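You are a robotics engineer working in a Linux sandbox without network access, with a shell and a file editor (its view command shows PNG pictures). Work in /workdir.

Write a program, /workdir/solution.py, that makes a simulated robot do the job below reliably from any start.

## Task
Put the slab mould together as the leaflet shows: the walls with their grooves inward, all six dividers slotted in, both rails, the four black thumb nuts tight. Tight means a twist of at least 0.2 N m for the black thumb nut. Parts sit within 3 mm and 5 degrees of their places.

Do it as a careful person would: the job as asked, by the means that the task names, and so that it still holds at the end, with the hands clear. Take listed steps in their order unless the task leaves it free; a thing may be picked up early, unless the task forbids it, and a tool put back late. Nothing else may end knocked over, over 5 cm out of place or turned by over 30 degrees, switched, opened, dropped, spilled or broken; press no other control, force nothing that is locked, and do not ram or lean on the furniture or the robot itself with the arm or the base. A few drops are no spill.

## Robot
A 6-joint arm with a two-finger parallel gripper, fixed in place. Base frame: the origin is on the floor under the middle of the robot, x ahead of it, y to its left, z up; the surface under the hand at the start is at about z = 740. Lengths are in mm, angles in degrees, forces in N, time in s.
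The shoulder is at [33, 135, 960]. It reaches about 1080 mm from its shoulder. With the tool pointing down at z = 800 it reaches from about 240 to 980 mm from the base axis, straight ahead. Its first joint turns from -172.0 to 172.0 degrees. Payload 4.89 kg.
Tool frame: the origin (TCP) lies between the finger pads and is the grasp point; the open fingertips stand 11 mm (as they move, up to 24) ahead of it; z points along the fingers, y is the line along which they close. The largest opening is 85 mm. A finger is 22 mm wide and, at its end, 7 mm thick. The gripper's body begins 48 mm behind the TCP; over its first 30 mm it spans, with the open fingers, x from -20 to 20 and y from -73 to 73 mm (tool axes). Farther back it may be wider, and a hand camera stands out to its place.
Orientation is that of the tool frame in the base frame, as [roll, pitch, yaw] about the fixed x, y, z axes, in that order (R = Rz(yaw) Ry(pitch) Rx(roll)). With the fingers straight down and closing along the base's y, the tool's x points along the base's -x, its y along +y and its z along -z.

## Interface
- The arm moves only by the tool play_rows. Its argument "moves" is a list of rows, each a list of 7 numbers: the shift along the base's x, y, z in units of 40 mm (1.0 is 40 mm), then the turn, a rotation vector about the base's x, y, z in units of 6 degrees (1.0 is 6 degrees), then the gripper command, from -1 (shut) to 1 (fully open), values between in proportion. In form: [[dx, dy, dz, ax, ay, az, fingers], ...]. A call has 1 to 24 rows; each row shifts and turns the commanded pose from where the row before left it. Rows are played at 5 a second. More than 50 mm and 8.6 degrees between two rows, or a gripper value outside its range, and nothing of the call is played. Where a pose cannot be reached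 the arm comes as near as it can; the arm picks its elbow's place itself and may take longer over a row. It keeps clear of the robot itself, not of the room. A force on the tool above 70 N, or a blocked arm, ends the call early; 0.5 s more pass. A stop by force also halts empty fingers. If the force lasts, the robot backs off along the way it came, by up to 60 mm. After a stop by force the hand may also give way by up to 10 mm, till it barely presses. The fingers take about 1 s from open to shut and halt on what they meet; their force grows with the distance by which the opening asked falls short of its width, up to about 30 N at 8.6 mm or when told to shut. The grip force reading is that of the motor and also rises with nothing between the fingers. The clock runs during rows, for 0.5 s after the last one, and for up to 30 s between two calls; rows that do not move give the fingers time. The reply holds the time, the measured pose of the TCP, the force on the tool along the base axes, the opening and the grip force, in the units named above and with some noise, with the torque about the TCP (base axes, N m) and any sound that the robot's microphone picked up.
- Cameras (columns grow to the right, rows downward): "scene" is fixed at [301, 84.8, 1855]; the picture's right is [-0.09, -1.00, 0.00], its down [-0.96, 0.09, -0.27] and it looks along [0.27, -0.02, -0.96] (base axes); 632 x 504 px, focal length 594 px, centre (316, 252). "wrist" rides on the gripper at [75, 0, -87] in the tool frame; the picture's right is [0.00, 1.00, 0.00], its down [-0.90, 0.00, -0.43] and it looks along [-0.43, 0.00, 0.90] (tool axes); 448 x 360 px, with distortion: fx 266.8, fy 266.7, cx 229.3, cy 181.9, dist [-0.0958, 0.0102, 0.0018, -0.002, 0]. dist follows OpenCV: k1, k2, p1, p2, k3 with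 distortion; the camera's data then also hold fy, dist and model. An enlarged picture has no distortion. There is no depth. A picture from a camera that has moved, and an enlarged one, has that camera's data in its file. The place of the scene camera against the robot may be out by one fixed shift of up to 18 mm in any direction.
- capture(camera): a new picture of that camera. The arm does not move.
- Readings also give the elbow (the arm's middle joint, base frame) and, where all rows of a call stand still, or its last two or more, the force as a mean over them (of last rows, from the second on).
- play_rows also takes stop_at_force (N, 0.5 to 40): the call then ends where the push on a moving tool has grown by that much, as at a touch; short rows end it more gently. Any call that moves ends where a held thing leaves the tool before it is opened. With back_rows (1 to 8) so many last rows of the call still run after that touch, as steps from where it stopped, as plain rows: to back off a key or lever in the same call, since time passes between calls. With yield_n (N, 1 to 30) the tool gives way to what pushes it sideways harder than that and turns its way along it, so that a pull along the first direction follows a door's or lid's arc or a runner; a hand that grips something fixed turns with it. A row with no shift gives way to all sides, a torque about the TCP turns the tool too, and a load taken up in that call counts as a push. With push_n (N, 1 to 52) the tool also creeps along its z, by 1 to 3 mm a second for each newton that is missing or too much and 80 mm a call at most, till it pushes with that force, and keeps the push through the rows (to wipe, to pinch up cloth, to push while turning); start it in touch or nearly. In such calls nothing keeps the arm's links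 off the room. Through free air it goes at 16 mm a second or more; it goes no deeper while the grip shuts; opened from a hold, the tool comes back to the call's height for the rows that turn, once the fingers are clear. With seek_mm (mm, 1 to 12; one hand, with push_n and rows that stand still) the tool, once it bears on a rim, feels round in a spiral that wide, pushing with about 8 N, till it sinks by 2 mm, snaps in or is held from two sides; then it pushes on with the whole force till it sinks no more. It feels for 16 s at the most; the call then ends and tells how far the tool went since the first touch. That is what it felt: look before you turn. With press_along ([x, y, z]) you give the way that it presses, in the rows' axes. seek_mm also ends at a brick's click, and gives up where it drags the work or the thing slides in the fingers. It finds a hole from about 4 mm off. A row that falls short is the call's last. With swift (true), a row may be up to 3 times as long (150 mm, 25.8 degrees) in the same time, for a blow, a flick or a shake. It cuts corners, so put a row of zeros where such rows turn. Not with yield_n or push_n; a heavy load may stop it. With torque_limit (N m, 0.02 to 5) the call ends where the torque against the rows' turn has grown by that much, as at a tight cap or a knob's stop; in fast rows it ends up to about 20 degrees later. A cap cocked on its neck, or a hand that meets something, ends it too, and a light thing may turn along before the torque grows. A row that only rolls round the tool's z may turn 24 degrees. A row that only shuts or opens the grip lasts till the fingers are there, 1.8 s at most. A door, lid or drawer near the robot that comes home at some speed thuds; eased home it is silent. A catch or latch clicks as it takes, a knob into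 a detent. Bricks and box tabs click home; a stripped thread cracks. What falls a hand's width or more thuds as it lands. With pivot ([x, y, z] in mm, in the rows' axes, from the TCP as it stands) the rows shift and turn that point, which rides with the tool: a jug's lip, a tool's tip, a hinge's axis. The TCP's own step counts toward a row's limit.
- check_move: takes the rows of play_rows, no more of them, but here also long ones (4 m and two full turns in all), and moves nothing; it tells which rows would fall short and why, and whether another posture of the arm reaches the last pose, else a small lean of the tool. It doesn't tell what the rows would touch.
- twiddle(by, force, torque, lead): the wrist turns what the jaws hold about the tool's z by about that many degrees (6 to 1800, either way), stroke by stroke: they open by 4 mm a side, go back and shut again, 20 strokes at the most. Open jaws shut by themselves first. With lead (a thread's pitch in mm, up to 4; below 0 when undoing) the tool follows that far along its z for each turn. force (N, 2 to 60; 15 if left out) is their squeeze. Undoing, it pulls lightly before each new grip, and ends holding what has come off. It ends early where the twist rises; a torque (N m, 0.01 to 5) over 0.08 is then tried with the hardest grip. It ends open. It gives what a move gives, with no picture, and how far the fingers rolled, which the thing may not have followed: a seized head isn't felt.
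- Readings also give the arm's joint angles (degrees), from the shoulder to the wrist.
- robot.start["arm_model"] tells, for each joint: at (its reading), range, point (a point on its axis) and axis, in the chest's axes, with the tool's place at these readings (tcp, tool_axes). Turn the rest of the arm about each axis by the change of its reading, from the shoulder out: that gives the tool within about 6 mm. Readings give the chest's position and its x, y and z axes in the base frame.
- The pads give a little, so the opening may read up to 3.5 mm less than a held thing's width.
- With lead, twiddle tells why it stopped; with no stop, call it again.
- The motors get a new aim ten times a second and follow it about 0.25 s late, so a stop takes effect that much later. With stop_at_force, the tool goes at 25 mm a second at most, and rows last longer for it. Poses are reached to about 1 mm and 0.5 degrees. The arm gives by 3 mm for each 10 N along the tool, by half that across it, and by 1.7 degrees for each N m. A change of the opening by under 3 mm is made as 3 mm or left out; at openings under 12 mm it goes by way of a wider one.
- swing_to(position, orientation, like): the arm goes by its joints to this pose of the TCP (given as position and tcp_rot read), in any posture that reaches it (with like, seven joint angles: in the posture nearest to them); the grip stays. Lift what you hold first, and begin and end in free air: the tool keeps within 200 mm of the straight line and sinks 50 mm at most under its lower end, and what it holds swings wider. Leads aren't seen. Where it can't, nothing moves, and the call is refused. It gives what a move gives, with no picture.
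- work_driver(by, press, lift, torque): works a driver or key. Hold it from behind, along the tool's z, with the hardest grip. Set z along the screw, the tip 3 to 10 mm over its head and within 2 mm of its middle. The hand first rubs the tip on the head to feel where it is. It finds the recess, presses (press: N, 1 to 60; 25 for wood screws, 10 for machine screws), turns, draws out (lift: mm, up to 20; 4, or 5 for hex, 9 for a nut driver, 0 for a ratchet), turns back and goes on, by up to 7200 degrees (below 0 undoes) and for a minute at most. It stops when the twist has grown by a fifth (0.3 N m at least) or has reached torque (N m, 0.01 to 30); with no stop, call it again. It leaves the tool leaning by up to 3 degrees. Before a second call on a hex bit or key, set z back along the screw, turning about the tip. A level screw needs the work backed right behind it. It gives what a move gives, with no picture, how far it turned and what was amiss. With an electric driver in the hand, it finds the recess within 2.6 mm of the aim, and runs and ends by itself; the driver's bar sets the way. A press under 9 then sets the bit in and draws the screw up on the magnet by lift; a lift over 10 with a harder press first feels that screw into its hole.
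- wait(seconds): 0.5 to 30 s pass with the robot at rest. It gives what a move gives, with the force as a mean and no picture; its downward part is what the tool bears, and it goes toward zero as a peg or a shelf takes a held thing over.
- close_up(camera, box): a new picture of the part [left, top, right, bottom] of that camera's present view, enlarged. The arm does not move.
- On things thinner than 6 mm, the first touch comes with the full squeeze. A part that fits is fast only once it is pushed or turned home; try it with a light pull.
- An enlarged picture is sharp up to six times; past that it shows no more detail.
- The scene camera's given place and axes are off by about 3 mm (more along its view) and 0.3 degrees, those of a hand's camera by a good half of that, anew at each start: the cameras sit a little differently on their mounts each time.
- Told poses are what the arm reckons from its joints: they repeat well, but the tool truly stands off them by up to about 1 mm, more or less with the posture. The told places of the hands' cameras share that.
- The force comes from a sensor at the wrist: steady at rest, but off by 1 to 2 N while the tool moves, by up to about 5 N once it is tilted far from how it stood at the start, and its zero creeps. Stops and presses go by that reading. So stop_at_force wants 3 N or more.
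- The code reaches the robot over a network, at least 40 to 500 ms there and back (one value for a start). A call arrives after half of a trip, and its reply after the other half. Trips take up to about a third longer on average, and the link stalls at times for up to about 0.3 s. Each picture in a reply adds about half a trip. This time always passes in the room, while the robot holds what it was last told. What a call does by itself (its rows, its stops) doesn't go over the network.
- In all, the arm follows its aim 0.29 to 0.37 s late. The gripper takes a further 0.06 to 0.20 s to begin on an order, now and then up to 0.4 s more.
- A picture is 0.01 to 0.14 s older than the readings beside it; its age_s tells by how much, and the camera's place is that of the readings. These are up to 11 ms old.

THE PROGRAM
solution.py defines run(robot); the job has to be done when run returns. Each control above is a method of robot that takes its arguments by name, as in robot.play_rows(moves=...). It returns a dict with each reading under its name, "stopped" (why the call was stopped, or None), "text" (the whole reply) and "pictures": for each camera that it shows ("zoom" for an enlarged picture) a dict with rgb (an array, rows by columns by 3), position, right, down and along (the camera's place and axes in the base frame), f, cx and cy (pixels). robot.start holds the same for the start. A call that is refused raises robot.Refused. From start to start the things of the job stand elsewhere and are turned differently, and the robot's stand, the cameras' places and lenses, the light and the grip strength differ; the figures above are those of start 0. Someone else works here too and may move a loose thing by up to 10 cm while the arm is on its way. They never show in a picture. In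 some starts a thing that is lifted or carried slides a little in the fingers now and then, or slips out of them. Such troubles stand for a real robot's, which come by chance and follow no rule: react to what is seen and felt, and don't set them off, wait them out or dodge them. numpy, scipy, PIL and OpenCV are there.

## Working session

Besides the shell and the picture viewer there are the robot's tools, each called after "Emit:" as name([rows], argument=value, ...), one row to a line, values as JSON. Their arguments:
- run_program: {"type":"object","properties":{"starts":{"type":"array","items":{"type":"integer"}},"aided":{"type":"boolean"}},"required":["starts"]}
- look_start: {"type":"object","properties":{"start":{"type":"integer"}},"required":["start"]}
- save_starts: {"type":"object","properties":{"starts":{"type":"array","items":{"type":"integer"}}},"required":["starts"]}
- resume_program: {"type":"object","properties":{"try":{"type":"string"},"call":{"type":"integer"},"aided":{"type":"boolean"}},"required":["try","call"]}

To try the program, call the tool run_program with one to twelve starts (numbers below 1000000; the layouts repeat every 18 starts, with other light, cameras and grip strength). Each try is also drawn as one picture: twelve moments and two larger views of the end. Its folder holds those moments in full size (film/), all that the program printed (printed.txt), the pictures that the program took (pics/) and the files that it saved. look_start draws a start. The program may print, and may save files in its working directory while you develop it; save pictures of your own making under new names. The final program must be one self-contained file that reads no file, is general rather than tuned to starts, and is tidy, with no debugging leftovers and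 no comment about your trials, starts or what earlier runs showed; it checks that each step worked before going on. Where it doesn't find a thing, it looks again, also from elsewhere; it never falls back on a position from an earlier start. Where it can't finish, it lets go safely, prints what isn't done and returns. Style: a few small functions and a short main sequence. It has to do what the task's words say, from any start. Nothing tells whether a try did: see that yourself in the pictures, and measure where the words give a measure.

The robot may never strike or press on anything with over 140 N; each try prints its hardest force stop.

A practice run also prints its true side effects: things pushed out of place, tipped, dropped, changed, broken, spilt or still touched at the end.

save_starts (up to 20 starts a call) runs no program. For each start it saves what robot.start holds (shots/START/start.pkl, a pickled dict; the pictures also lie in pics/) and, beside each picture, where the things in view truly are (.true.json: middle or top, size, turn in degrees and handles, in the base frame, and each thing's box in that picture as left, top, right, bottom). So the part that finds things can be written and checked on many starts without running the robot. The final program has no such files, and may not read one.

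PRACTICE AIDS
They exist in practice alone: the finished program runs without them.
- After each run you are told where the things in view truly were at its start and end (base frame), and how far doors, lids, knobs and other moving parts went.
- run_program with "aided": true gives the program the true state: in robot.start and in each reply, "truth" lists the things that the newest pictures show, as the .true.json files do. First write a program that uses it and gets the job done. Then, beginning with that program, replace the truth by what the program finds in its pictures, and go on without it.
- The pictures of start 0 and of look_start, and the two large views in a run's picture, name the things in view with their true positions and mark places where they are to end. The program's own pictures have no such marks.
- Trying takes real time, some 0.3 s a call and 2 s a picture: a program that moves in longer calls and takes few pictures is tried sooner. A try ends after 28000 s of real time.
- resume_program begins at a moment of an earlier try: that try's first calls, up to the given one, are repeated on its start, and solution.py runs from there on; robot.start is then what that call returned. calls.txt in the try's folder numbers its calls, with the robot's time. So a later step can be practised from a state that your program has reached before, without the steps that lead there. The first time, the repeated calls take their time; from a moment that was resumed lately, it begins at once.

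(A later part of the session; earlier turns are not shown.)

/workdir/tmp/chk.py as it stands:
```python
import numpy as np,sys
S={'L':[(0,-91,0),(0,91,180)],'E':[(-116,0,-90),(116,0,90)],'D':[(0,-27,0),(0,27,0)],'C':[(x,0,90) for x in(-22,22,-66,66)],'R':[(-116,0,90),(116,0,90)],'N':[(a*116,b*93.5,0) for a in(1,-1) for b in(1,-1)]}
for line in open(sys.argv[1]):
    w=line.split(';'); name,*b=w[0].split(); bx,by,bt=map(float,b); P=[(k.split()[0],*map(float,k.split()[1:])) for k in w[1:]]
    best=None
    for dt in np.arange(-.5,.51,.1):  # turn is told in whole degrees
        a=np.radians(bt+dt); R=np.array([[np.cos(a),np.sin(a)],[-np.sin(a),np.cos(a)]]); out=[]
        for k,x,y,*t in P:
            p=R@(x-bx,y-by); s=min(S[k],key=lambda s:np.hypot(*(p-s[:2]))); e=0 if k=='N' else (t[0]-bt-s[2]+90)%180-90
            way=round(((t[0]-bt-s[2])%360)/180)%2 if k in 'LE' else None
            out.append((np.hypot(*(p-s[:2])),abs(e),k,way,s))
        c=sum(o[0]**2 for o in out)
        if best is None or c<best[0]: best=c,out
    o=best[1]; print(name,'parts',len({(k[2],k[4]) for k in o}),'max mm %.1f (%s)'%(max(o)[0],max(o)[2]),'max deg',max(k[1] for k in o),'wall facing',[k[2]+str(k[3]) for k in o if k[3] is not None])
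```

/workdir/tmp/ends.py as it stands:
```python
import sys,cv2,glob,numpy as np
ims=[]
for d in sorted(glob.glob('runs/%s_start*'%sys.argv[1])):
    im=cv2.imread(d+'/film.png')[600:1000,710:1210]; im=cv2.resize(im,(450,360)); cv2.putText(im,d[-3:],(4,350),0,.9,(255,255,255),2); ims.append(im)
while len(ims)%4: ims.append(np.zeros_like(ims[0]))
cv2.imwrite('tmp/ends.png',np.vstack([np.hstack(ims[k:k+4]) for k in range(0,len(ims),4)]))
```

View /workdir/tmp/ends.png

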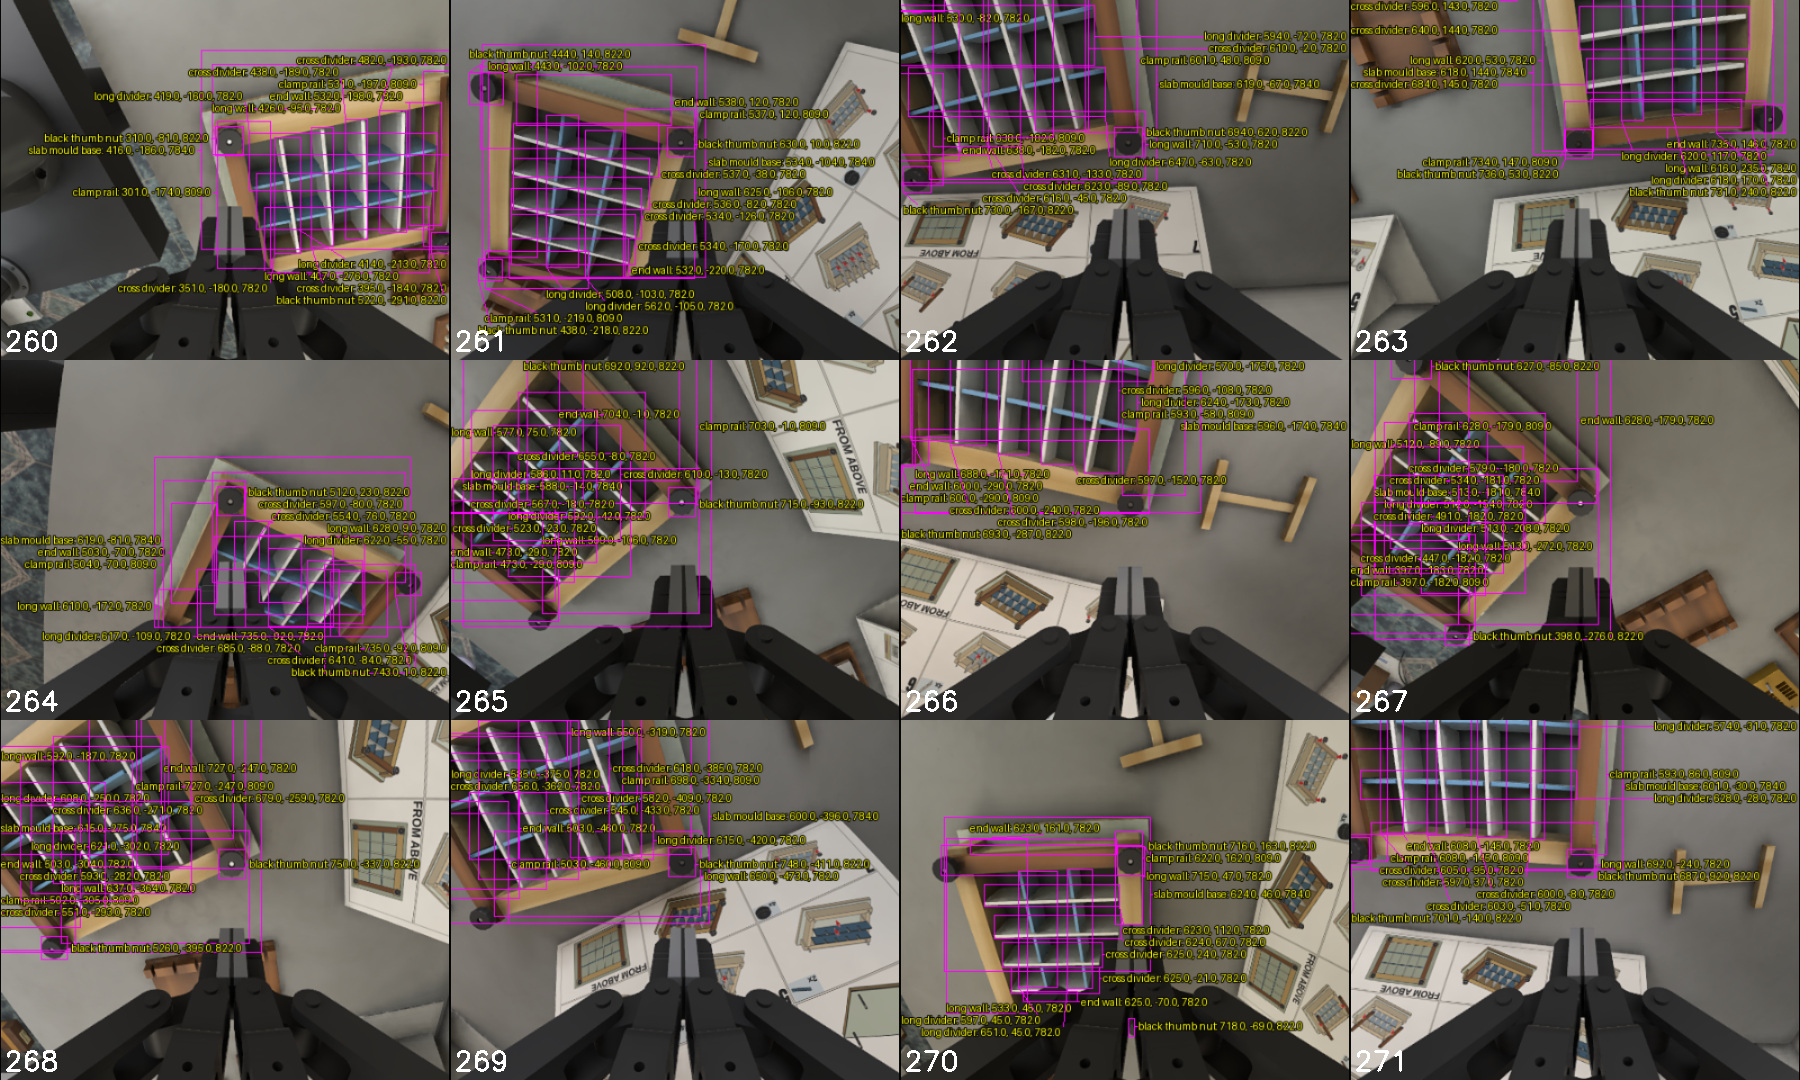

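Emit:
run_program(starts=[272,273,274,275,276,277,278,279,280,281,282,283], aided=false)

```text
start 272: the program ran to its end; ended at 2116 s after 944 calls; force stops 0; side effects: none; picture: runs/055_start272/film.png
truly, at the start (base frame, mm): slab mould base middle [439.0, -231.0, 784.0], turned -98.0 degrees; long wall middle [537.0, 133.0, 762.0], turned 85.0 degrees; end wall middle [835.0, -536.0, 762.0], turned 53.0 degrees; long divider middle [706.0, -603.0, 769.0], turned -96.0 degrees; clamp rail middle [668.0, 74.0, 756.0], turned -78.0 degrees; long wall middle [601.0, 97.0, 762.0], turned 89.0 degrees; end wall middle [679.0, -386.0, 762.0], turned -25.0 degrees; long divider middle [740.0, -607.0, 769.0], turned -96.0 degrees; clamp rail middle [721.0, 85.0, 756.0], turned -78.0 degrees; cross divider middle [571.0, -587.0, 769.0], turned -96.0 degrees; cross divider middle [605.0, -591.0, 769.0], turned -96.0 degrees; cross divider middle [639.0, -595.0, 769.0], turned -96.0 degrees; cross divider middle [672.0, -599.0, 769.0], turned -96.0 degrees; black thumb nut middle [944.0, 40.0, 748.0], turned 35.0 degrees; black thumb nut middle [652.0, -129.0, 748.0], turned 99.0 degrees; black thumb nut middle [752.0, -308.0, 748.0], turned -80.0 degrees
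truly, at the end (base frame, mm): slab mould base middle [438.0, -229.0, 784.0], turned -98.0 degrees; long wall middle [529.0, -242.0, 782.0], turned -98.0 degrees; long divider middle [412.0, -225.0, 782.0], turned -98.0 degrees; clamp rail middle [455.0, -115.0, 809.0], turned -8.0 degrees; long wall middle [348.0, -216.0, 782.0], turned 82.0 degrees; end wall middle [455.0, -114.0, 782.0], turned -8.0 degrees; long divider middle [466.0, -233.0, 782.0], turned -98.0 degrees; clamp rail middle [421.0, -343.0, 809.0], turned -8.0 degrees; cross divider middle [442.0, -208.0, 782.0], turned -8.0 degrees; cross divider middle [436.0, -251.0, 782.0], turned -8.0 degrees; cross divider middle [449.0, -164.0, 782.0], turned -8.0 degrees; cross divider middle [429.0, -294.0, 782.0], turned -8.0 degrees; black thumb nut middle [547.0, -128.0, 822.0], turned 54.0 degrees; black thumb nut middle [514.0, -357.0, 822.0], turned 51.0 degrees; black thumb nut middle [329.0, -331.0, 822.0], turned -156.0 degrees; black thumb nut middle [362.0, -101.0, 822.0], turned -110.0 degrees
thumb nut: the thumb nut is not as it was
thumb nut: the thumb nut needs a better grip
The mould is together, and 4 of its 4 nuts are tight.

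start 273: the program ran to its end; ended at 1815 s after 885 calls; force stops 0; side effects: none; picture: runs/055_start273/film.png
truly, at the start (base frame, mm): slab mould base middle [480.0, -217.0, 784.0], turned 144.0 degrees; long wall middle [702.0, -23.0, 762.0], turned -170.0 degrees; end wall middle [668.0, -431.0, 762.0], turned -144.0 degrees; long divider middle [394.0, -534.0, 769.0], turned -134.0 degrees; clamp rail middle [933.0, -83.0, 756.0], turned -138.0 degrees; long wall middle [882.0, -39.0, 762.0], turned 44.0 degrees; end wall middle [607.0, -757.0, 762.0], turned 114.0 degrees; long divider middle [418.0, -557.0, 769.0], turned -134.0 degrees; clamp rail middle [969.0, -123.0, 756.0], turned -138.0 degrees; cross divider middle [296.0, -440.0, 769.0], turned -134.0 degrees; cross divider middle [320.0, -463.0, 769.0], turned -134.0 degrees; cross divider middle [345.0, -487.0, 769.0], turned -134.0 degrees; cross divider middle [369.0, -510.0, 769.0], turned -134.0 degrees; black thumb nut middle [877.0, -271.0, 748.0], turned -180.0 degrees; black thumb nut middle [810.0, -232.0, 748.0], turned -137.0 degrees; black thumb nut middle [954.0, -229.0, 748.0], turned 88.0 degrees
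truly, at the end (base frame, mm): slab mould base middle [480.0, -216.0, 784.0], turned 144.0 degrees; long wall middle [533.0, -142.0, 782.0], turned -36.0 degrees; end wall middle [574.0, -284.0, 782.0], turned -126.0 degrees; long divider middle [496.0, -195.0, 782.0], turned -35.0 degrees; clamp rail middle [574.0, -284.0, 809.0], turned 54.0 degrees; long wall middle [426.0, -290.0, 782.0], turned 144.0 degrees; end wall middle [385.0, -149.0, 782.0], turned 54.0 degrees; long divider middle [464.0, -238.0, 782.0], turned -35.0 degrees; clamp rail middle [386.0, -148.0, 809.0], turned 54.0 degrees; cross divider middle [498.0, -229.0, 782.0], turned -126.0 degrees; cross divider middle [461.0, -204.0, 782.0], turned -126.0 degrees; cross divider middle [533.0, -255.0, 782.0], turned -126.0 degrees; cross divider middle [426.0, -178.0, 782.0], turned -126.0 degrees; black thumb nut middle [628.0, -209.0, 822.0], turned 146.0 degrees; black thumb nut middle [331.0, -224.0, 822.0], turned 158.0 degrees; black thumb nut middle [441.0, -73.0, 822.0], turned -98.0 degrees
thumb nut: the thumb nut needs a better grip
thumb nut: the thumb nut needs a better grip
The mould is together, and 4 of its 4 nuts are tight.

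start 274: the program ran to its end; ended at 1884 s after 905 calls; force stops 0; side effects: none; picture: runs/055_start274/film.png
truly, at the start (base frame, mm): slab mould base middle [578.0, -226.0, 784.0], turned -92.0 degrees; long wall middle [345.0, -136.0, 762.0], turned 62.0 degrees; end wall middle [435.0, -542.0, 762.0], turned -122.0 degrees; long divider middle [661.0, -527.0, 769.0], turned -91.0 degrees; clamp rail middle [587.0, 142.0, 756.0], turned -94.0 degrees; long wall middle [391.0, 137.0, 762.0], turned 170.0 degrees; end wall middle [851.0, -522.0, 762.0], turned 138.0 degrees; long divider middle [695.0, -528.0, 769.0], turned -91.0 degrees; clamp rail middle [641.0, 138.0, 756.0], turned -94.0 degrees; cross divider middle [525.0, -526.0, 769.0], turned -91.0 degrees; cross divider middle [559.0, -526.0, 769.0], turned -91.0 degrees; cross divider middle [593.0, -527.0, 769.0], turned -91.0 degrees; cross divider middle [627.0, -527.0, 769.0], turned -91.0 degrees; black thumb nut middle [732.0, 139.0, 748.0], turned -111.0 degrees; black thumb nut middle [820.0, 63.0, 748.0], turned -93.0 degrees; black thumb nut middle [608.0, 1.0, 748.0], turned -11.0 degrees
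truly, at the end (base frame, mm): slab mould base middle [577.0, -225.0, 784.0], turned -92.0 degrees; long wall middle [486.0, -221.0, 782.0], turned 88.0 degrees; end wall middle [583.0, -109.0, 782.0], turned -3.0 degrees; long divider middle [551.0, -224.0, 782.0], turned -92.0 degrees; clamp rail middle [581.0, -109.0, 809.0], turned 178.0 degrees; long wall middle [668.0, -229.0, 782.0], turned -92.0 degrees; long divider middle [605.0, -226.0, 782.0], turned -92.0 degrees; clamp rail middle [572.0, -341.0, 809.0], turned 177.0 degrees; cross divider middle [575.0, -291.0, 782.0], turned -2.0 degrees; cross divider middle [577.0, -247.0, 782.0], turned -3.0 degrees; cross divider middle [579.0, -203.0, 782.0], turned -3.0 degrees; cross divider middle [581.0, -159.0, 782.0], turned -2.0 degrees; black thumb nut middle [675.0, -113.0, 822.0], turned -174.0 degrees; black thumb nut middle [479.0, -337.0, 822.0], turned 167.0 degrees; black thumb nut middle [665.0, -345.0, 822.0], turned -74.0 degrees; black thumb nut middle [488.0, -105.0, 822.0], turned -90.0 degrees
cross divider: stopped in row 4: the held thing left the tool
The mould is together, and 4 of its 4 nuts are tight.

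start 275: the program ran to its end; ended at 1849 s after 823 calls; force stops 0; side effects: none; picture: runs/055_start275/film.png
truly, at the start (base frame, mm): slab mould base middle [649.0, -155.0, 784.0], turned -174.0 degrees; long wall middle [403.0, 28.0, 762.0], turned -109.0 degrees; end wall middle [769.0, -422.0, 762.0], turned -92.0 degrees; long divider middle [649.0, -460.0, 769.0], turned -105.0 degrees; clamp rail middle [683.0, 141.0, 756.0], turned -85.0 degrees; long wall middle [607.0, 171.0, 762.0], turned 89.0 degrees; end wall middle [891.0, -502.0, 762.0], turned -14.0 degrees; long divider middle [681.0, -469.0, 769.0], turned -105.0 degrees; clamp rail middle [737.0, 146.0, 756.0], turned -85.0 degrees; cross divider middle [517.0, -425.0, 769.0], turned -105.0 degrees; cross divider middle [550.0, -434.0, 769.0], turned -105.0 degrees; cross divider middle [583.0, -443.0, 769.0], turned -105.0 degrees; cross divider middle [616.0, -452.0, 769.0], turned -105.0 degrees; black thumb nut middle [753.0, 373.0, 748.0], turned -121.0 degrees; black thumb nut middle [835.0, 131.0, 748.0], turned -172.0 degrees; black thumb nut middle [505.0, 20.0, 748.0], turned 146.0 degrees
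truly, at the end (base frame, mm): slab mould base middle [647.0, -154.0, 784.0], turned -174.0 degrees; long wall middle [638.0, -64.0, 782.0], turned 5.0 degrees; end wall middle [763.0, -143.0, 782.0], turned -84.0 degrees; long divider middle [645.0, -128.0, 782.0], turned 5.0 degrees; clamp rail middle [763.0, -143.0, 809.0], turned 96.0 degrees; long wall middle [657.0, -245.0, 782.0], turned -174.0 degrees; end wall middle [532.0, -166.0, 782.0], turned 96.0 degrees; long divider middle [651.0, -182.0, 782.0], turned 6.0 degrees; clamp rail middle [532.0, -166.0, 809.0], turned -84.0 degrees; cross divider middle [582.0, -161.0, 782.0], turned -84.0 degrees; cross divider middle [626.0, -157.0, 782.0], turned -84.0 degrees; cross divider middle [670.0, -153.0, 782.0], turned -84.0 degrees; cross divider middle [713.0, -149.0, 782.0], turned -84.0 degrees; black thumb nut middle [772.0, -236.0, 822.0], turned 2.0 degrees; black thumb nut middle [541.0, -259.0, 822.0], turned 89.0 degrees; black thumb nut middle [754.0, -50.0, 822.0], turned -108.0 degrees
thumb nut: the thumb nut needs a better grip
The mould is together, and 4 of its 4 nuts are tight.

start 276: the program ran to its end; ended at 2057 s after 828 calls; force stops 0; side effects: none; picture: runs/055_start276/film.png
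truly, at the start (base frame, mm): slab mould base middle [606.0, -152.0, 784.0], turned 93.0 degrees; long wall middle [316.0, 45.0, 762.0], turned -116.0 degrees; end wall middle [709.0, -439.0, 762.0], turned -88.0 degrees; long divider middle [611.0, -452.0, 769.0], turned -100.0 degrees; clamp rail middle [652.0, 134.0, 756.0], turned -72.0 degrees; long wall middle [550.0, 184.0, 762.0], turned 81.0 degrees; end wall middle [878.0, -484.0, 762.0], turned 153.0 degrees; long divider middle [644.0, -458.0, 769.0], turned -100.0 degrees; clamp rail middle [704.0, 150.0, 756.0], turned -72.0 degrees; cross divider middle [477.0, -428.0, 769.0], turned -100.0 degrees; cross divider middle [511.0, -434.0, 769.0], turned -100.0 degrees; cross divider middle [544.0, -440.0, 769.0], turned -100.0 degrees; cross divider middle [578.0, -446.0, 769.0], turned -100.0 degrees; black thumb nut middle [850.0, 200.0, 748.0], turned 1.0 degrees; black thumb nut middle [678.0, 305.0, 748.0], turned 95.0 degrees; black thumb nut middle [753.0, 289.0, 748.0], turned 130.0 degrees
truly, at the end (base frame, mm): slab mould base middle [605.0, -151.0, 784.0], turned 93.0 degrees; long wall middle [696.0, -148.0, 782.0], turned -87.0 degrees; end wall middle [599.0, -35.0, 782.0], turned 2.0 degrees; long divider middle [578.0, -153.0, 782.0], turned -87.0 degrees; clamp rail middle [599.0, -36.0, 809.0], turned 3.0 degrees; long wall middle [513.0, -156.0, 782.0], turned 93.0 degrees; end wall middle [610.0, -268.0, 782.0], turned -178.0 degrees; long divider middle [632.0, -151.0, 782.0], turned -87.0 degrees; clamp rail middle [610.0, -267.0, 809.0], turned 3.0 degrees; cross divider middle [609.0, -218.0, 782.0], turned 2.0 degrees; cross divider middle [602.0, -86.0, 782.0], turned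 2.0 degrees; cross divider middle [604.0, -130.0, 782.0], turned 2.0 degrees; cross divider middle [606.0, -174.0, 782.0], turned 2.0 degrees; black thumb nut middle [703.0, -263.0, 822.0], turned -60.0 degrees; black thumb nut middle [517.0, -272.0, 822.0], turned 3.0 degrees; black thumb nut middle [693.0, -31.0, 822.0], turned 68.0 degrees
The mould is together, and 4 of its 4 nuts are tight.

start 277: the program ran to its end; ended at 1786 s after 859 calls; force stops 0; side effects: none; picture: runs/055_start277/film.png
truly, at the start (base frame, mm): slab mould base middle [561.0, -196.0, 784.0], turned 3.0 degrees; long wall middle [639.0, 129.0, 762.0], turned -81.0 degrees; end wall middle [803.0, -496.0, 762.0], turned -59.0 degrees; long divider middle [642.0, -449.0, 769.0], turned -63.0 degrees; clamp rail middle [751.0, 143.0, 756.0], turned -75.0 degrees; long wall middle [448.0, 99.0, 762.0], turned 88.0 degrees; end wall middle [813.0, -249.0, 762.0], turned -108.0 degrees; long divider middle [672.0, -433.0, 769.0], turned -63.0 degrees; clamp rail middle [803.0, 157.0, 756.0], turned -75.0 degrees; cross divider middle [521.0, -511.0, 769.0], turned -63.0 degrees; cross divider middle [551.0, -495.0, 769.0], turned -63.0 degrees; cross divider middle [581.0, -480.0, 769.0], turned -63.0 degrees; cross divider middle [611.0, -464.0, 769.0], turned -63.0 degrees; black thumb nut middle [813.0, -128.0, 748.0], turned 178.0 degrees; black thumb nut middle [888.0, -20.0, 748.0], turned 11.0 degrees; black thumb nut middle [885.0, -219.0, 748.0], turned -140.0 degrees
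truly, at the end (base frame, mm): slab mould base middle [558.0, -195.0, 784.0], turned 2.0 degrees; long wall middle [562.0, -287.0, 782.0], turned -178.0 degrees; end wall middle [443.0, -200.0, 782.0], turned 92.0 degrees; long divider middle [561.0, -222.0, 782.0], turned 3.0 degrees; clamp rail middle [675.0, -191.0, 809.0], turned -88.0 degrees; long wall middle [556.0, -103.0, 782.0], turned 2.0 degrees; end wall middle [676.0, -190.0, 782.0], turned -88.0 degrees; long divider middle [558.0, -168.0, 782.0], turned 2.0 degrees; clamp rail middle [443.0, -198.0, 809.0], turned -88.0 degrees; cross divider middle [494.0, -198.0, 782.0], turned -87.0 degrees; cross divider middle [626.0, -193.0, 782.0], turned -87.0 degrees; cross divider middle [537.0, -196.0, 782.0], turned -87.0 degrees; cross divider middle [581.0, -194.0, 782.0], turned -87.0 degrees; black thumb nut middle [446.0, -292.0, 822.0], turned 110.0 degrees; black thumb nut middle [677.0, -284.0, 822.0], turned -48.0 degrees; black thumb nut middle [671.0, -98.0, 822.0], turned -177.0 degrees
The mould is together, and 4 of its 4 nuts are tight.

start 278: the program ran to its end; ended at 2102 s after 939 calls; force stops 0; side effects: none; picture: runs/055_start278/film.png
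truly, at the start (base frame, mm): slab mould base middle [418.0, -188.0, 784.0], turned -6.0 degrees; long wall middle [356.0, 265.0, 762.0], turned 142.0 degrees; end wall middle [342.0, -476.0, 762.0], turned 136.0 degrees; long divider middle [639.0, -441.0, 769.0], turned -94.0 degrees; clamp rail middle [645.0, 121.0, 756.0], turned -89.0 degrees; long wall middle [507.0, 111.0, 762.0], turned 94.0 degrees; end wall middle [882.0, -374.0, 762.0], turned -3.0 degrees; long divider middle [673.0, -443.0, 769.0], turned -94.0 degrees; clamp rail middle [699.0, 122.0, 756.0], turned -89.0 degrees; cross divider middle [504.0, -432.0, 769.0], turned -94.0 degrees; cross divider middle [538.0, -434.0, 769.0], turned -94.0 degrees; cross divider middle [572.0, -436.0, 769.0], turned -94.0 degrees; cross divider middle [605.0, -438.0, 769.0], turned -94.0 degrees; black thumb nut middle [692.0, 426.0, 748.0], turned -128.0 degrees; black thumb nut middle [871.0, 209.0, 748.0], turned 171.0 degrees; black thumb nut middle [758.0, 169.0, 748.0], turned -71.0 degrees
truly, at the end (base frame, mm): slab mould base middle [417.0, -186.0, 784.0], turned -6.0 degrees; long wall middle [427.0, -96.0, 782.0], turned -6.0 degrees; end wall middle [301.0, -174.0, 782.0], turned 84.0 degrees; long divider middle [415.0, -214.0, 782.0], turned -6.0 degrees; clamp rail middle [301.0, -174.0, 809.0], turned -96.0 degrees; long wall middle [407.0, -277.0, 782.0], turned 174.0 degrees; end wall middle [532.0, -199.0, 782.0], turned -96.0 degrees; long divider middle [420.0, -160.0, 782.0], turned -6.0 degrees; clamp rail middle [532.0, -198.0, 809.0], turned -96.0 degrees; cross divider middle [395.0, -185.0, 782.0], turned -96.0 degrees; cross divider middle [439.0, -189.0, 782.0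], turned -96.0 degrees; cross divider middle [352.0, -179.0, 782.0], turned -96.0 degrees; cross divider middle [483.0, -194.0, 782.0], turned -96.0 degrees; black thumb nut middle [311.0, -81.0, 822.0], turned -22.0 degrees; black thumb nut middle [522.0, -291.0, 822.0], turned 83.0 degrees; black thumb nut middle [292.0, -267.0, 822.0], turned 172.0 degrees
long divider: stopped in row 3: the held thing left the tool
thumb nut: the thumb nut needs a better grip
The mould is together, and 4 of its 4 nuts are tight.

start 279: the program ran to its end; ended at 2117 s after 817 calls; force stops 0; side effects: none; picture: runs/055_start279/film.png
truly, at the start (base frame, mm): slab mould base middle [537.0, -104.0, 784.0], turned -91.0 degrees; long wall middle [355.0, 279.0, 762.0], turned -127.0 degrees; end wall middle [674.0, -416.0, 762.0], turned -104.0 degrees; long divider middle [528.0, -404.0, 769.0], turned -108.0 degrees; clamp rail middle [620.0, 166.0, 756.0], turned -90.0 degrees; long wall middle [530.0, 225.0, 762.0], turned 104.0 degrees; end wall middle [830.0, -409.0, 762.0], turned -163.0 degrees; long divider middle [561.0, -414.0, 769.0], turned -108.0 degrees; clamp rail middle [674.0, 166.0, 756.0], turned -90.0 degrees; cross divider middle [399.0, -360.0, 769.0], turned -108.0 degrees; cross divider middle [432.0, -371.0, 769.0], turned -108.0 degrees; cross divider middle [464.0, -382.0, 769.0], turned -108.0 degrees; cross divider middle [496.0, -393.0, 769.0], turned -108.0 degrees; black thumb nut middle [863.0, 288.0, 748.0], turned -70.0 degrees; black thumb nut middle [626.0, 400.0, 748.0], turned -51.0 degrees; black thumb nut middle [790.0, 204.0, 748.0], turned 153.0 degrees
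truly, at the end (base frame, mm): slab mould base middle [535.0, -104.0, 784.0], turned -91.0 degrees; long wall middle [627.0, -105.0, 782.0], turned -91.0 degrees; end wall middle [538.0, 13.0, 782.0], turned -1.0 degrees; long divider middle [508.0, -103.0, 782.0], turned -91.0 degrees; clamp rail middle [538.0, 12.0, 809.0], turned 179.0 degrees; long wall middle [444.0, -102.0, 782.0], turned 89.0 degrees; end wall middle [534.0, -220.0, 782.0], turned 179.0 degrees; long divider middle [562.0, -104.0, 782.0], turned -91.0 degrees; clamp rail middle [533.0, -219.0, 809.0], turned 179.0 degrees; cross divider middle [536.0, -38.0, 782.0], turned -1.0 degrees; cross divider middle [536.0, -126.0, 782.0], turned -1.0 degrees; cross divider middle [536.0, -82.0, 782.0], turned -1.0 degrees; cross divider middle [534.0, -170.0, 782.0], turned -1.0 degrees; black thumb nut middle [440.0, -218.0, 822.0], turned -156.0 degrees; black thumb nut middle [631.0, 11.0, 822.0], turned -113.0 degrees; black thumb nut middle [444.0, 14.0, 822.0], turned 37.0 degrees
The mould is together, and 4 of its 4 nuts are tight.

start 280: the program ran to its end; ended at 1878 s after 824 calls; force stops 0; side effects: none; picture: runs/055_start280/film.png
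truly, at the start (base frame, mm): slab mould base middle [620.0, -68.0, 784.0], turned -81.0 degrees; long wall middle [549.0, 307.0, 762.0], turned -95.0 degrees; end wall middle [704.0, -342.0, 762.0], turned -71.0 degrees; long divider middle [536.0, -367.0, 769.0], turned -96.0 degrees; clamp rail middle [627.0, 267.0, 756.0], turned -96.0 degrees; long wall middle [379.0, 107.0, 762.0], turned 89.0 degrees; end wall middle [861.0, -341.0, 762.0], turned -159.0 degrees; long divider middle [570.0, -370.0, 769.0], turned -96.0 degrees; clamp rail middle [680.0, 262.0, 756.0], turned -96.0 degrees; cross divider middle [401.0, -353.0, 769.0], turned -96.0 degrees; cross divider middle [435.0, -356.0, 769.0], turned -96.0 degrees; cross divider middle [468.0, -360.0, 769.0], turned -96.0 degrees; cross divider middle [502.0, -363.0, 769.0], turned -96.0 degrees; black thumb nut middle [631.0, 407.0, 748.0], turned 114.0 degrees; black thumb nut middle [833.0, 261.0, 748.0], turned -78.0 degrees; black thumb nut middle [648.0, 463.0, 748.0], turned -95.0 degrees
truly, at the end (base frame, mm): slab mould base middle [614.0, -63.0, 784.0], turned -81.0 degrees; long wall middle [704.0, -48.0, 782.0], turned -81.0 degrees; end wall middle [596.0, 52.0, 782.0], turned 9.0 degrees; long divider middle [641.0, -58.0, 782.0], turned -81.0 degrees; clamp rail middle [633.0, -177.0, 809.0], turned -171.0 degrees; long wall middle [525.0, -77.0, 782.0], turned 99.0 degrees; end wall middle [633.0, -177.0, 782.0], turned -171.0 degrees; long divider middle [588.0, -67.0, 782.0], turned -81.0 degrees; clamp rail middle [595.0, 52.0, 809.0], turned -171.0 degrees; cross divider middle [625.0, -128.0, 782.0], turned 9.0 degrees; cross divider middle [604.0, 3.0, 782.0], turned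 9.0 degrees; cross divider middle [618.0, -85.0, 782.0], turned 9.0 degrees; cross divider middle [611.0, -42.0, 782.0], turned 9.0 degrees; black thumb nut middle [503.0, 36.0, 822.0], turned 25.0 degrees; black thumb nut middle [725.0, -162.0, 822.0], turned -166.0 degrees; black thumb nut middle [687.0, 67.0, 822.0], turned 179.0 degrees
long wall: stopped in row 3: the held thing left the tool
The mould is together, and 4 of its 4 nuts are tight.

start 281: the program ran to its end; ended at 2250 s after 818 calls; force stops 0; side effects: none; picture: runs/055_start281/film.png
truly, at the start (base frame, mm): slab mould base middle [619.0, 143.0, 784.0], turned -179.0 degrees; long wall middle [416.0, 471.0, 762.0], turned -39.0 degrees; end wall middle [790.0, -137.0, 762.0], turned -92.0 degrees; long divider middle [627.0, -135.0, 769.0], turned -85.0 degrees; clamp rail middle [648.0, 475.0, 756.0], turned -78.0 degrees; long wall middle [577.0, 501.0, 762.0], turned 90.0 degrees; end wall middle [935.0, -144.0, 762.0], turned -25.0 degrees; long divider middle [660.0, -132.0, 769.0], turned -85.0 degrees; clamp rail middle [701.0, 486.0, 756.0], turned -78.0 degrees; cross divider middle [491.0, -148.0, 769.0], turned -85.0 degrees; cross divider middle [525.0, -145.0, 769.0], turned -85.0 degrees; cross divider middle [559.0, -141.0, 769.0], turned -85.0 degrees; cross divider middle [593.0, -138.0, 769.0], turned -85.0 degrees; black thumb nut middle [808.0, 574.0, 748.0], turned 69.0 degrees; black thumb nut middle [680.0, 319.0, 748.0], turned 70.0 degrees; black thumb nut middle [618.0, 312.0, 748.0], turned -9.0 degrees
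truly, at the end (base frame, mm): slab mould base middle [618.0, 143.0, 784.0], turned -179.0 degrees; long wall middle [620.0, 52.0, 782.0], turned -178.0 degrees; end wall middle [734.0, 146.0, 782.0], turned -88.0 degrees; long divider middle [619.0, 116.0, 782.0], turned 2.0 degrees; clamp rail middle [734.0, 146.0, 809.0], turned 91.0 degrees; long wall middle [615.0, 234.0, 782.0], turned 2.0 degrees; end wall middle [501.0, 139.0, 782.0], turned 91.0 degrees; long divider middle [618.0, 170.0, 782.0], turned 2.0 degrees; clamp rail middle [502.0, 140.0, 809.0], turned 91.0 degrees; cross divider middle [552.0, 141.0, 782.0], turned -89.0 degrees; cross divider middle [684.0, 145.0, 782.0], turned -89.0 degrees; cross divider middle [596.0, 142.0, 782.0], turned -89.0 degrees; cross divider middle [640.0, 143.0, 782.0], turned -89.0 degrees; black thumb nut middle [736.0, 53.0, 822.0], turned -146.0 degrees; black thumb nut middle [499.0, 234.0, 822.0], turned -28.0 degrees; black thumb nut middle [731.0, 240.0, 822.0], turned -95.0 degrees
thumb nut: the thumb nut needs a better grip
The mould is together, and 4 of its 4 nuts are tight.

start 282: the program ran to its end; ended at 1835 s after 792 calls; force stops 0; side effects: none; picture: runs/055_start282/film.png
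truly, at the start (base frame, mm): slab mould base middle [620.0, -81.0, 784.0], turned -6.0 degrees; long wall middle [470.0, 286.0, 762.0], turned -107.0 degrees; end wall middle [772.0, -374.0, 762.0], turned -70.0 degrees; long divider middle [653.0, -350.0, 769.0], turned -73.0 degrees; clamp rail middle [716.0, 250.0, 756.0], turned -90.0 degrees; long wall middle [600.0, 213.0, 762.0], turned -86.0 degrees; end wall middle [886.0, -381.0, 762.0], turned 71.0 degrees; long divider middle [685.0, -340.0, 769.0], turned -73.0 degrees; clamp rail middle [770.0, 250.0, 756.0], turned -90.0 degrees; cross divider middle [522.0, -389.0, 769.0], turned -73.0 degrees; cross divider middle [555.0, -379.0, 769.0], turned -73.0 degrees; cross divider middle [588.0, -369.0, 769.0], turned -73.0 degrees; cross divider middle [620.0, -360.0, 769.0], turned -73.0 degrees; black thumb nut middle [724.0, 85.0, 748.0], turned 26.0 degrees; black thumb nut middle [793.0, 425.0, 748.0], turned 72.0 degrees; black thumb nut middle [673.0, 411.0, 748.0], turned -6.0 degrees
truly, at the end (base frame, mm): slab mould base middle [619.0, -81.0, 784.0], turned -5.0 degrees; long wall middle [627.0, 10.0, 782.0], turned -5.0 degrees; end wall middle [504.0, -71.0, 782.0], turned 85.0 degrees; long divider middle [622.0, -55.0, 782.0], turned -5.0 degrees; clamp rail middle [504.0, -71.0, 809.0], turned 85.0 degrees; long wall middle [611.0, -172.0, 782.0], turned 175.0 degrees; end wall middle [734.0, -91.0, 782.0], turned -95.0 degrees; long divider middle [617.0, -108.0, 782.0], turned -5.0 degrees; clamp rail middle [735.0, -92.0, 809.0], turned 85.0 degrees; cross divider middle [684.0, -88.0, 782.0], turned -95.0 degrees; cross divider middle [553.0, -76.0, 782.0], turned -95.0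 degrees; cross divider middle [641.0, -84.0, 782.0], turned -95.0 degrees; cross divider middle [597.0, -80.0, 782.0], turned -95.0 degrees; black thumb nut middle [743.0, 1.0, 822.0], turned -73.0 degrees; black thumb nut middle [512.0, 22.0, 822.0], turned 1.0 degrees; black thumb nut middle [726.0, -185.0, 822.0], turned -113.0 degrees
The mould is together, and 4 of its 4 nuts are tight.

start 283: the program ran to its end; ended at 2354 s after 889 calls; force stops 0; side effects: none; picture: runs/055_start283/film.png
truly, at the start (base frame, mm): slab mould base middle [590.0, -15.0, 784.0], turned -173.0 degrees; long wall middle [496.0, 290.0, 762.0], turned -72.0 degrees; end wall middle [754.0, -258.0, 762.0], turned -78.0 degrees; long divider middle [652.0, -333.0, 769.0], turned -101.0 degrees; clamp rail middle [666.0, 322.0, 756.0], turned -97.0 degrees; long wall middle [585.0, 347.0, 762.0], turned 92.0 degrees; end wall middle [872.0, -351.0, 762.0], turned -44.0 degrees; long divider middle [685.0, -339.0, 769.0], turned -101.0 degrees; clamp rail middle [720.0, 316.0, 756.0], turned -97.0 degrees; cross divider middle [519.0, -306.0, 769.0], turned -101.0 degrees; cross divider middle [552.0, -313.0, 769.0], turned -101.0 degrees; cross divider middle [585.0, -319.0, 769.0], turned -101.0 degrees; cross divider middle [619.0, -326.0, 769.0], turned -101.0 degrees; black thumb nut middle [754.0, 158.0, 748.0], turned 34.0 degrees; black thumb nut middle [836.0, 207.0, 748.0], turned -36.0 degrees; black thumb nut middle [869.0, 271.0, 748.0], turned -135.0 degrees
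truly, at the end (base frame, mm): slab mould base middle [589.0, -14.0, 784.0], turned -173.0 degrees; long wall middle [578.0, 76.0, 782.0], turned 7.0 degrees; end wall middle [705.0, 0.0, 782.0], turned -83.0 degrees; long divider middle [586.0, 12.0, 782.0], turned 7.0 degrees; clamp rail middle [704.0, 0.0, 809.0], turned 97.0 degrees; long wall middle [600.0, -104.0, 782.0], turned -173.0 degrees; end wall middle [474.0, -28.0, 782.0], turned 97.0 degrees; long divider middle [592.0, -41.0, 782.0], turned 7.0 degrees; clamp rail middle [475.0, -28.0, 809.0], turned 97.0 degrees; cross divider middle [611.0, -12.0, 782.0], turned -83.0 degrees; cross divider middle [568.0, -17.0, 782.0], turned -83.0 degrees; cross divider middle [655.0, -6.0, 782.0], turned -83.0 degrees; cross divider middle [523.0, -22.0, 782.0], turned -83.0 degrees; black thumb nut middle [693.0, 93.0, 822.0], turned 8.0 degrees; black thumb nut middle [463.0, 65.0, 822.0], turned 121.0 degrees; black thumb nut middle [716.0, -93.0, 822.0], turned 159.0 degrees
long wall: stopped in row 3: the held thing left the tool
thumb nut: the thumb nut needs a better grip
The mould is together, and 4 of its 4 nuts are tight.
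```

```bash
cd /workdir && cat > tmp/e055.txt <<'E'
272 438 -229 -98;L 529 -242 -98;D 412 -225 -98;R 455 -115 -8;L 348 -216 82;E 455 -114 -8;D 466 -233 -98;R 421 -343 -8;C 442 -208 -8;C 436 -251 -8;C 449 -164 -8;C 429 -294 -8;N 547 -128;N 514 -357;N 329 -331;N 362 -101
273 480 -216 144;L 533 -142 -36;E 574 -284 -126;D 496 -195 -35;R 574 -284 54;L 426 -290 144;E 385 -149 54;D 464 -238 -35;R 386 -148 54;C 498 -229 -126;C 461 -204 -126;C 533 -255 -126;C 426 -178 -126;N 628 -209;N 331 -224;N 441 -73
274 577 -225 -92;L 486 -221 88;E 583 -109 -3;D 551 -224 -92;R 581 -109 178;L 668 -229 -92;D 605 -226 -92;R 572 -341 177;C 575 -291 -2;C 577 -247 -3;C 579 -203 -3;C 581 -159 -2;N 675 -113;N 479 -337;N 665 -345;N 488 -105
275 647 -154 -174;L 638 -64 5;E 763 -143 -84;D 645 -128 5;R 763 -143 96;L 657 -245 -174;E 532 -166 96;D 651 -182 6;R 532 -166 -84;C 582 -161 -84;C 626 -157 -84;C 670 -153 -84;C 713 -149 -84;N 772 -236;N 541 -259;N 754 -50
276 605 -151 93;L 696 -148 -87;E 599 -35 2;D 578 -153 -87;R 599 -36 3;L 513 -156 93;E 610 -268 -178;D 632 -151 -87;R 610 -267 3;C 609 -218 2;C 602 -86 2;C 604 -130 2;C 606 -174 2;N 703 -263;N 517 -272;N 693 -31
277 558 -195 2;L 562 -287 -178;E 443 -200 92;D 561 -222 3;R 675 -191 -88;L 556 -103 2;E 676 -190 -88;D 558 -168 2;R 443 -198 -88;C 494 -198 -87;C 626 -193 -87;C 537 -196 -87;C 581 -194 -87;N 446 -292;N 677 -284;N 671 -98
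278 417 -186 -6;L 427 -96 -6;E 301 -174 84;D 415 -214 -6;R 301 -174 -96;L 407 -277 174;E 532 -199 -96;D 420 -160 -6;R 532 -198 -96;C 395 -185 -96;C 439 -189 -96;C 352 -179 -96;C 483 -194 -96;N 311 -81;N 522 -291;N 292 -267
279 535 -104 -91;L 627 -105 -91;E 538 13 -1;D 508 -103 -91;R 538 12 179;L 444 -102 89;E 534 -220 179;D 562 -104 -91;R 533 -219 179;C 536 -38 -1;C 536 -126 -1;C 536 -82 -1;C 534 -170 -1;N 440 -218;N 631 11;N 444 14
280 614 -63 -81;L 704 -48 -81;E 596 52 9;D 641 -58 -81;R 633 -177 -171;L 525 -77 99;E 633 -177 -171;D 588 -67 -81;R 595 52 -171;C 625 -128 9;C 604 3 9;C 618 -85 9;C 611 -42 9;N 503 36;N 725 -162;N 687 67
281 618 143 -179;L 620 52 -178;E 734 146 -88;D 619 116 2;R 734 146 91;L 615 234 2;E 501 139 91;D 618 170 2;R 502 140 91;C 552 141 -89;C 684 145 -89;C 596 142 -89;C 640 143 -89;N 736 53;N 499 234;N 731 240
282 619 -81 -5;L 627 10 -5;E 504 -71 85;D 622 -55 -5;R 504 -71 85;L 611 -172 175;E 734 -91 -95;D 617 -108 -5;R 735 -92 85;C 684 -88 -95;C 553 -76 -95;C 641 -84 -95;C 597 -80 -95;N 743 1;N 512 22;N 726 -185
283 589 -14 -173;L 578 76 7;E 705 0 -83;D 586 12 7;R 704 0 97;L 600 -104 -173;E 474 -28 97;D 592 -41 7;R 475 -28 97;C 611 -12 -83;C 568 -17 -83;C 655 -6 -83;C 523 -22 -83;N 693 93;N 463 65;N 716 -93
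E
python3 tmp/chk.py tmp/e055.txt
cmp solution.py bak/solution_054.py && cmp solution.py runs/055_start283/solution.py && echo same file
echo slips: $(cat runs/05[45]_start*/printed.txt | grep -c 'left the tool') in $(grep -l 'left the tool' runs/05[45]_start*/printed.txt | wc -l) tries
cat runs/05[45]_start*/printed.txt | sed 's/row [0-9]*/row N/' | sort | uniq -c | sort -rn
grep -nE 'dbg|truth|open\(|pickle|time\.sleep' solution.py; python3 tmp/ends.py 055
```

```text
272 parts 15 max mm 1.5 (C) max deg 0.0 wall facing ['L1', 'L1', 'E1']
273 parts 15 max mm 1.4 (C) max deg 1.0 wall facing ['L1', 'E1', 'L1', 'E1']
274 parts 15 max mm 1.2 (C) max deg 1.0 wall facing ['L1', 'E1', 'L1']
275 parts 15 max mm 1.7 (D) max deg 1.0 wall facing ['L1', 'E1', 'L1', 'E1']
276 parts 15 max mm 1.5 (C) max deg 1.0 wall facing ['L1', 'E1', 'L1', 'E1']
277 parts 15 max mm 2.3 (E) max deg 1.0 wall facing ['L1', 'E1', 'L1', 'E1']
278 parts 15 max mm 1.4 (D) max deg 0.0 wall facing ['L1', 'E1', 'L1', 'E1']
279 parts 15 max mm 1.4 (E) max deg 0.0 wall facing ['L1', 'E1', 'L1', 'E1']
280 parts 15 max mm 1.1 (C) max deg 0.0 wall facing ['L1', 'E1', 'L1', 'E1']
281 parts 15 max mm 1.4 (E) max deg 1.0 wall facing ['L1', 'E1', 'L1', 'E1']
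282 parts 15 max mm 1.3 (C) max deg 0.0 wall facing ['L1', 'E1', 'L1', 'E1']
283 parts 15 max mm 1.2 (R) max deg 0.0 wall facing ['L1', 'E1', 'L1', 'E1']
same file
slips: 9 in 6 tries
     24 The mould is together, and 4 of its 4 nuts are tight.
     12 thumb nut: the thumb nut needs a better grip
      4 cross divider: stopped in row N: the held thing left the tool
      3 long wall: stopped in row N: the held thing left the tool
      2 cross divider: the cross divider is not as it was
      1 thumb nut: the thumb nut is not as it was
      1 thumb nut: the fingers missed the thumb nut
      1 thumb nut: stopped in row N: the held thing left the tool
      1 long wall: the long wall needs a better grip
      1 long wall: the fingers met something
      1 long divider: stopped in row N: the held thing left the tool
      1 end wall: the end wall needs a better grip
      1 end wall: the end wall is not down in its seat
```

View /workdir/tmp/ends.png

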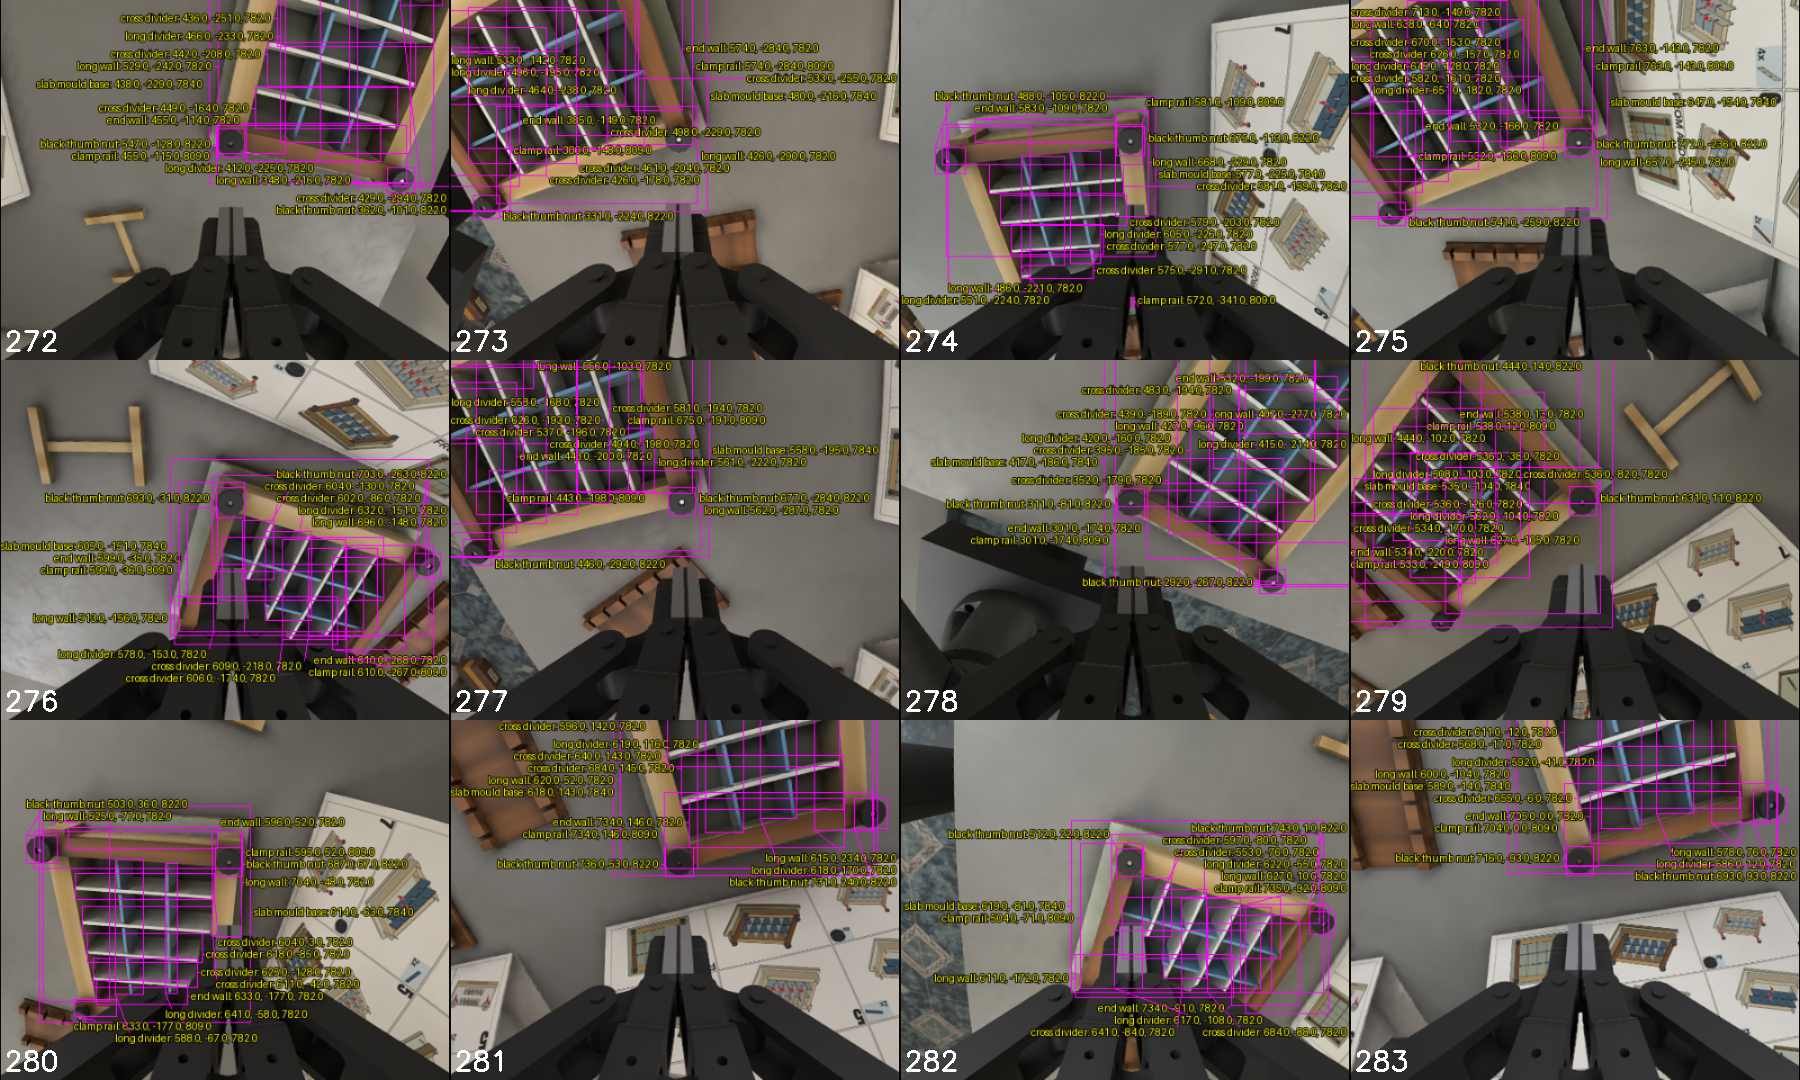

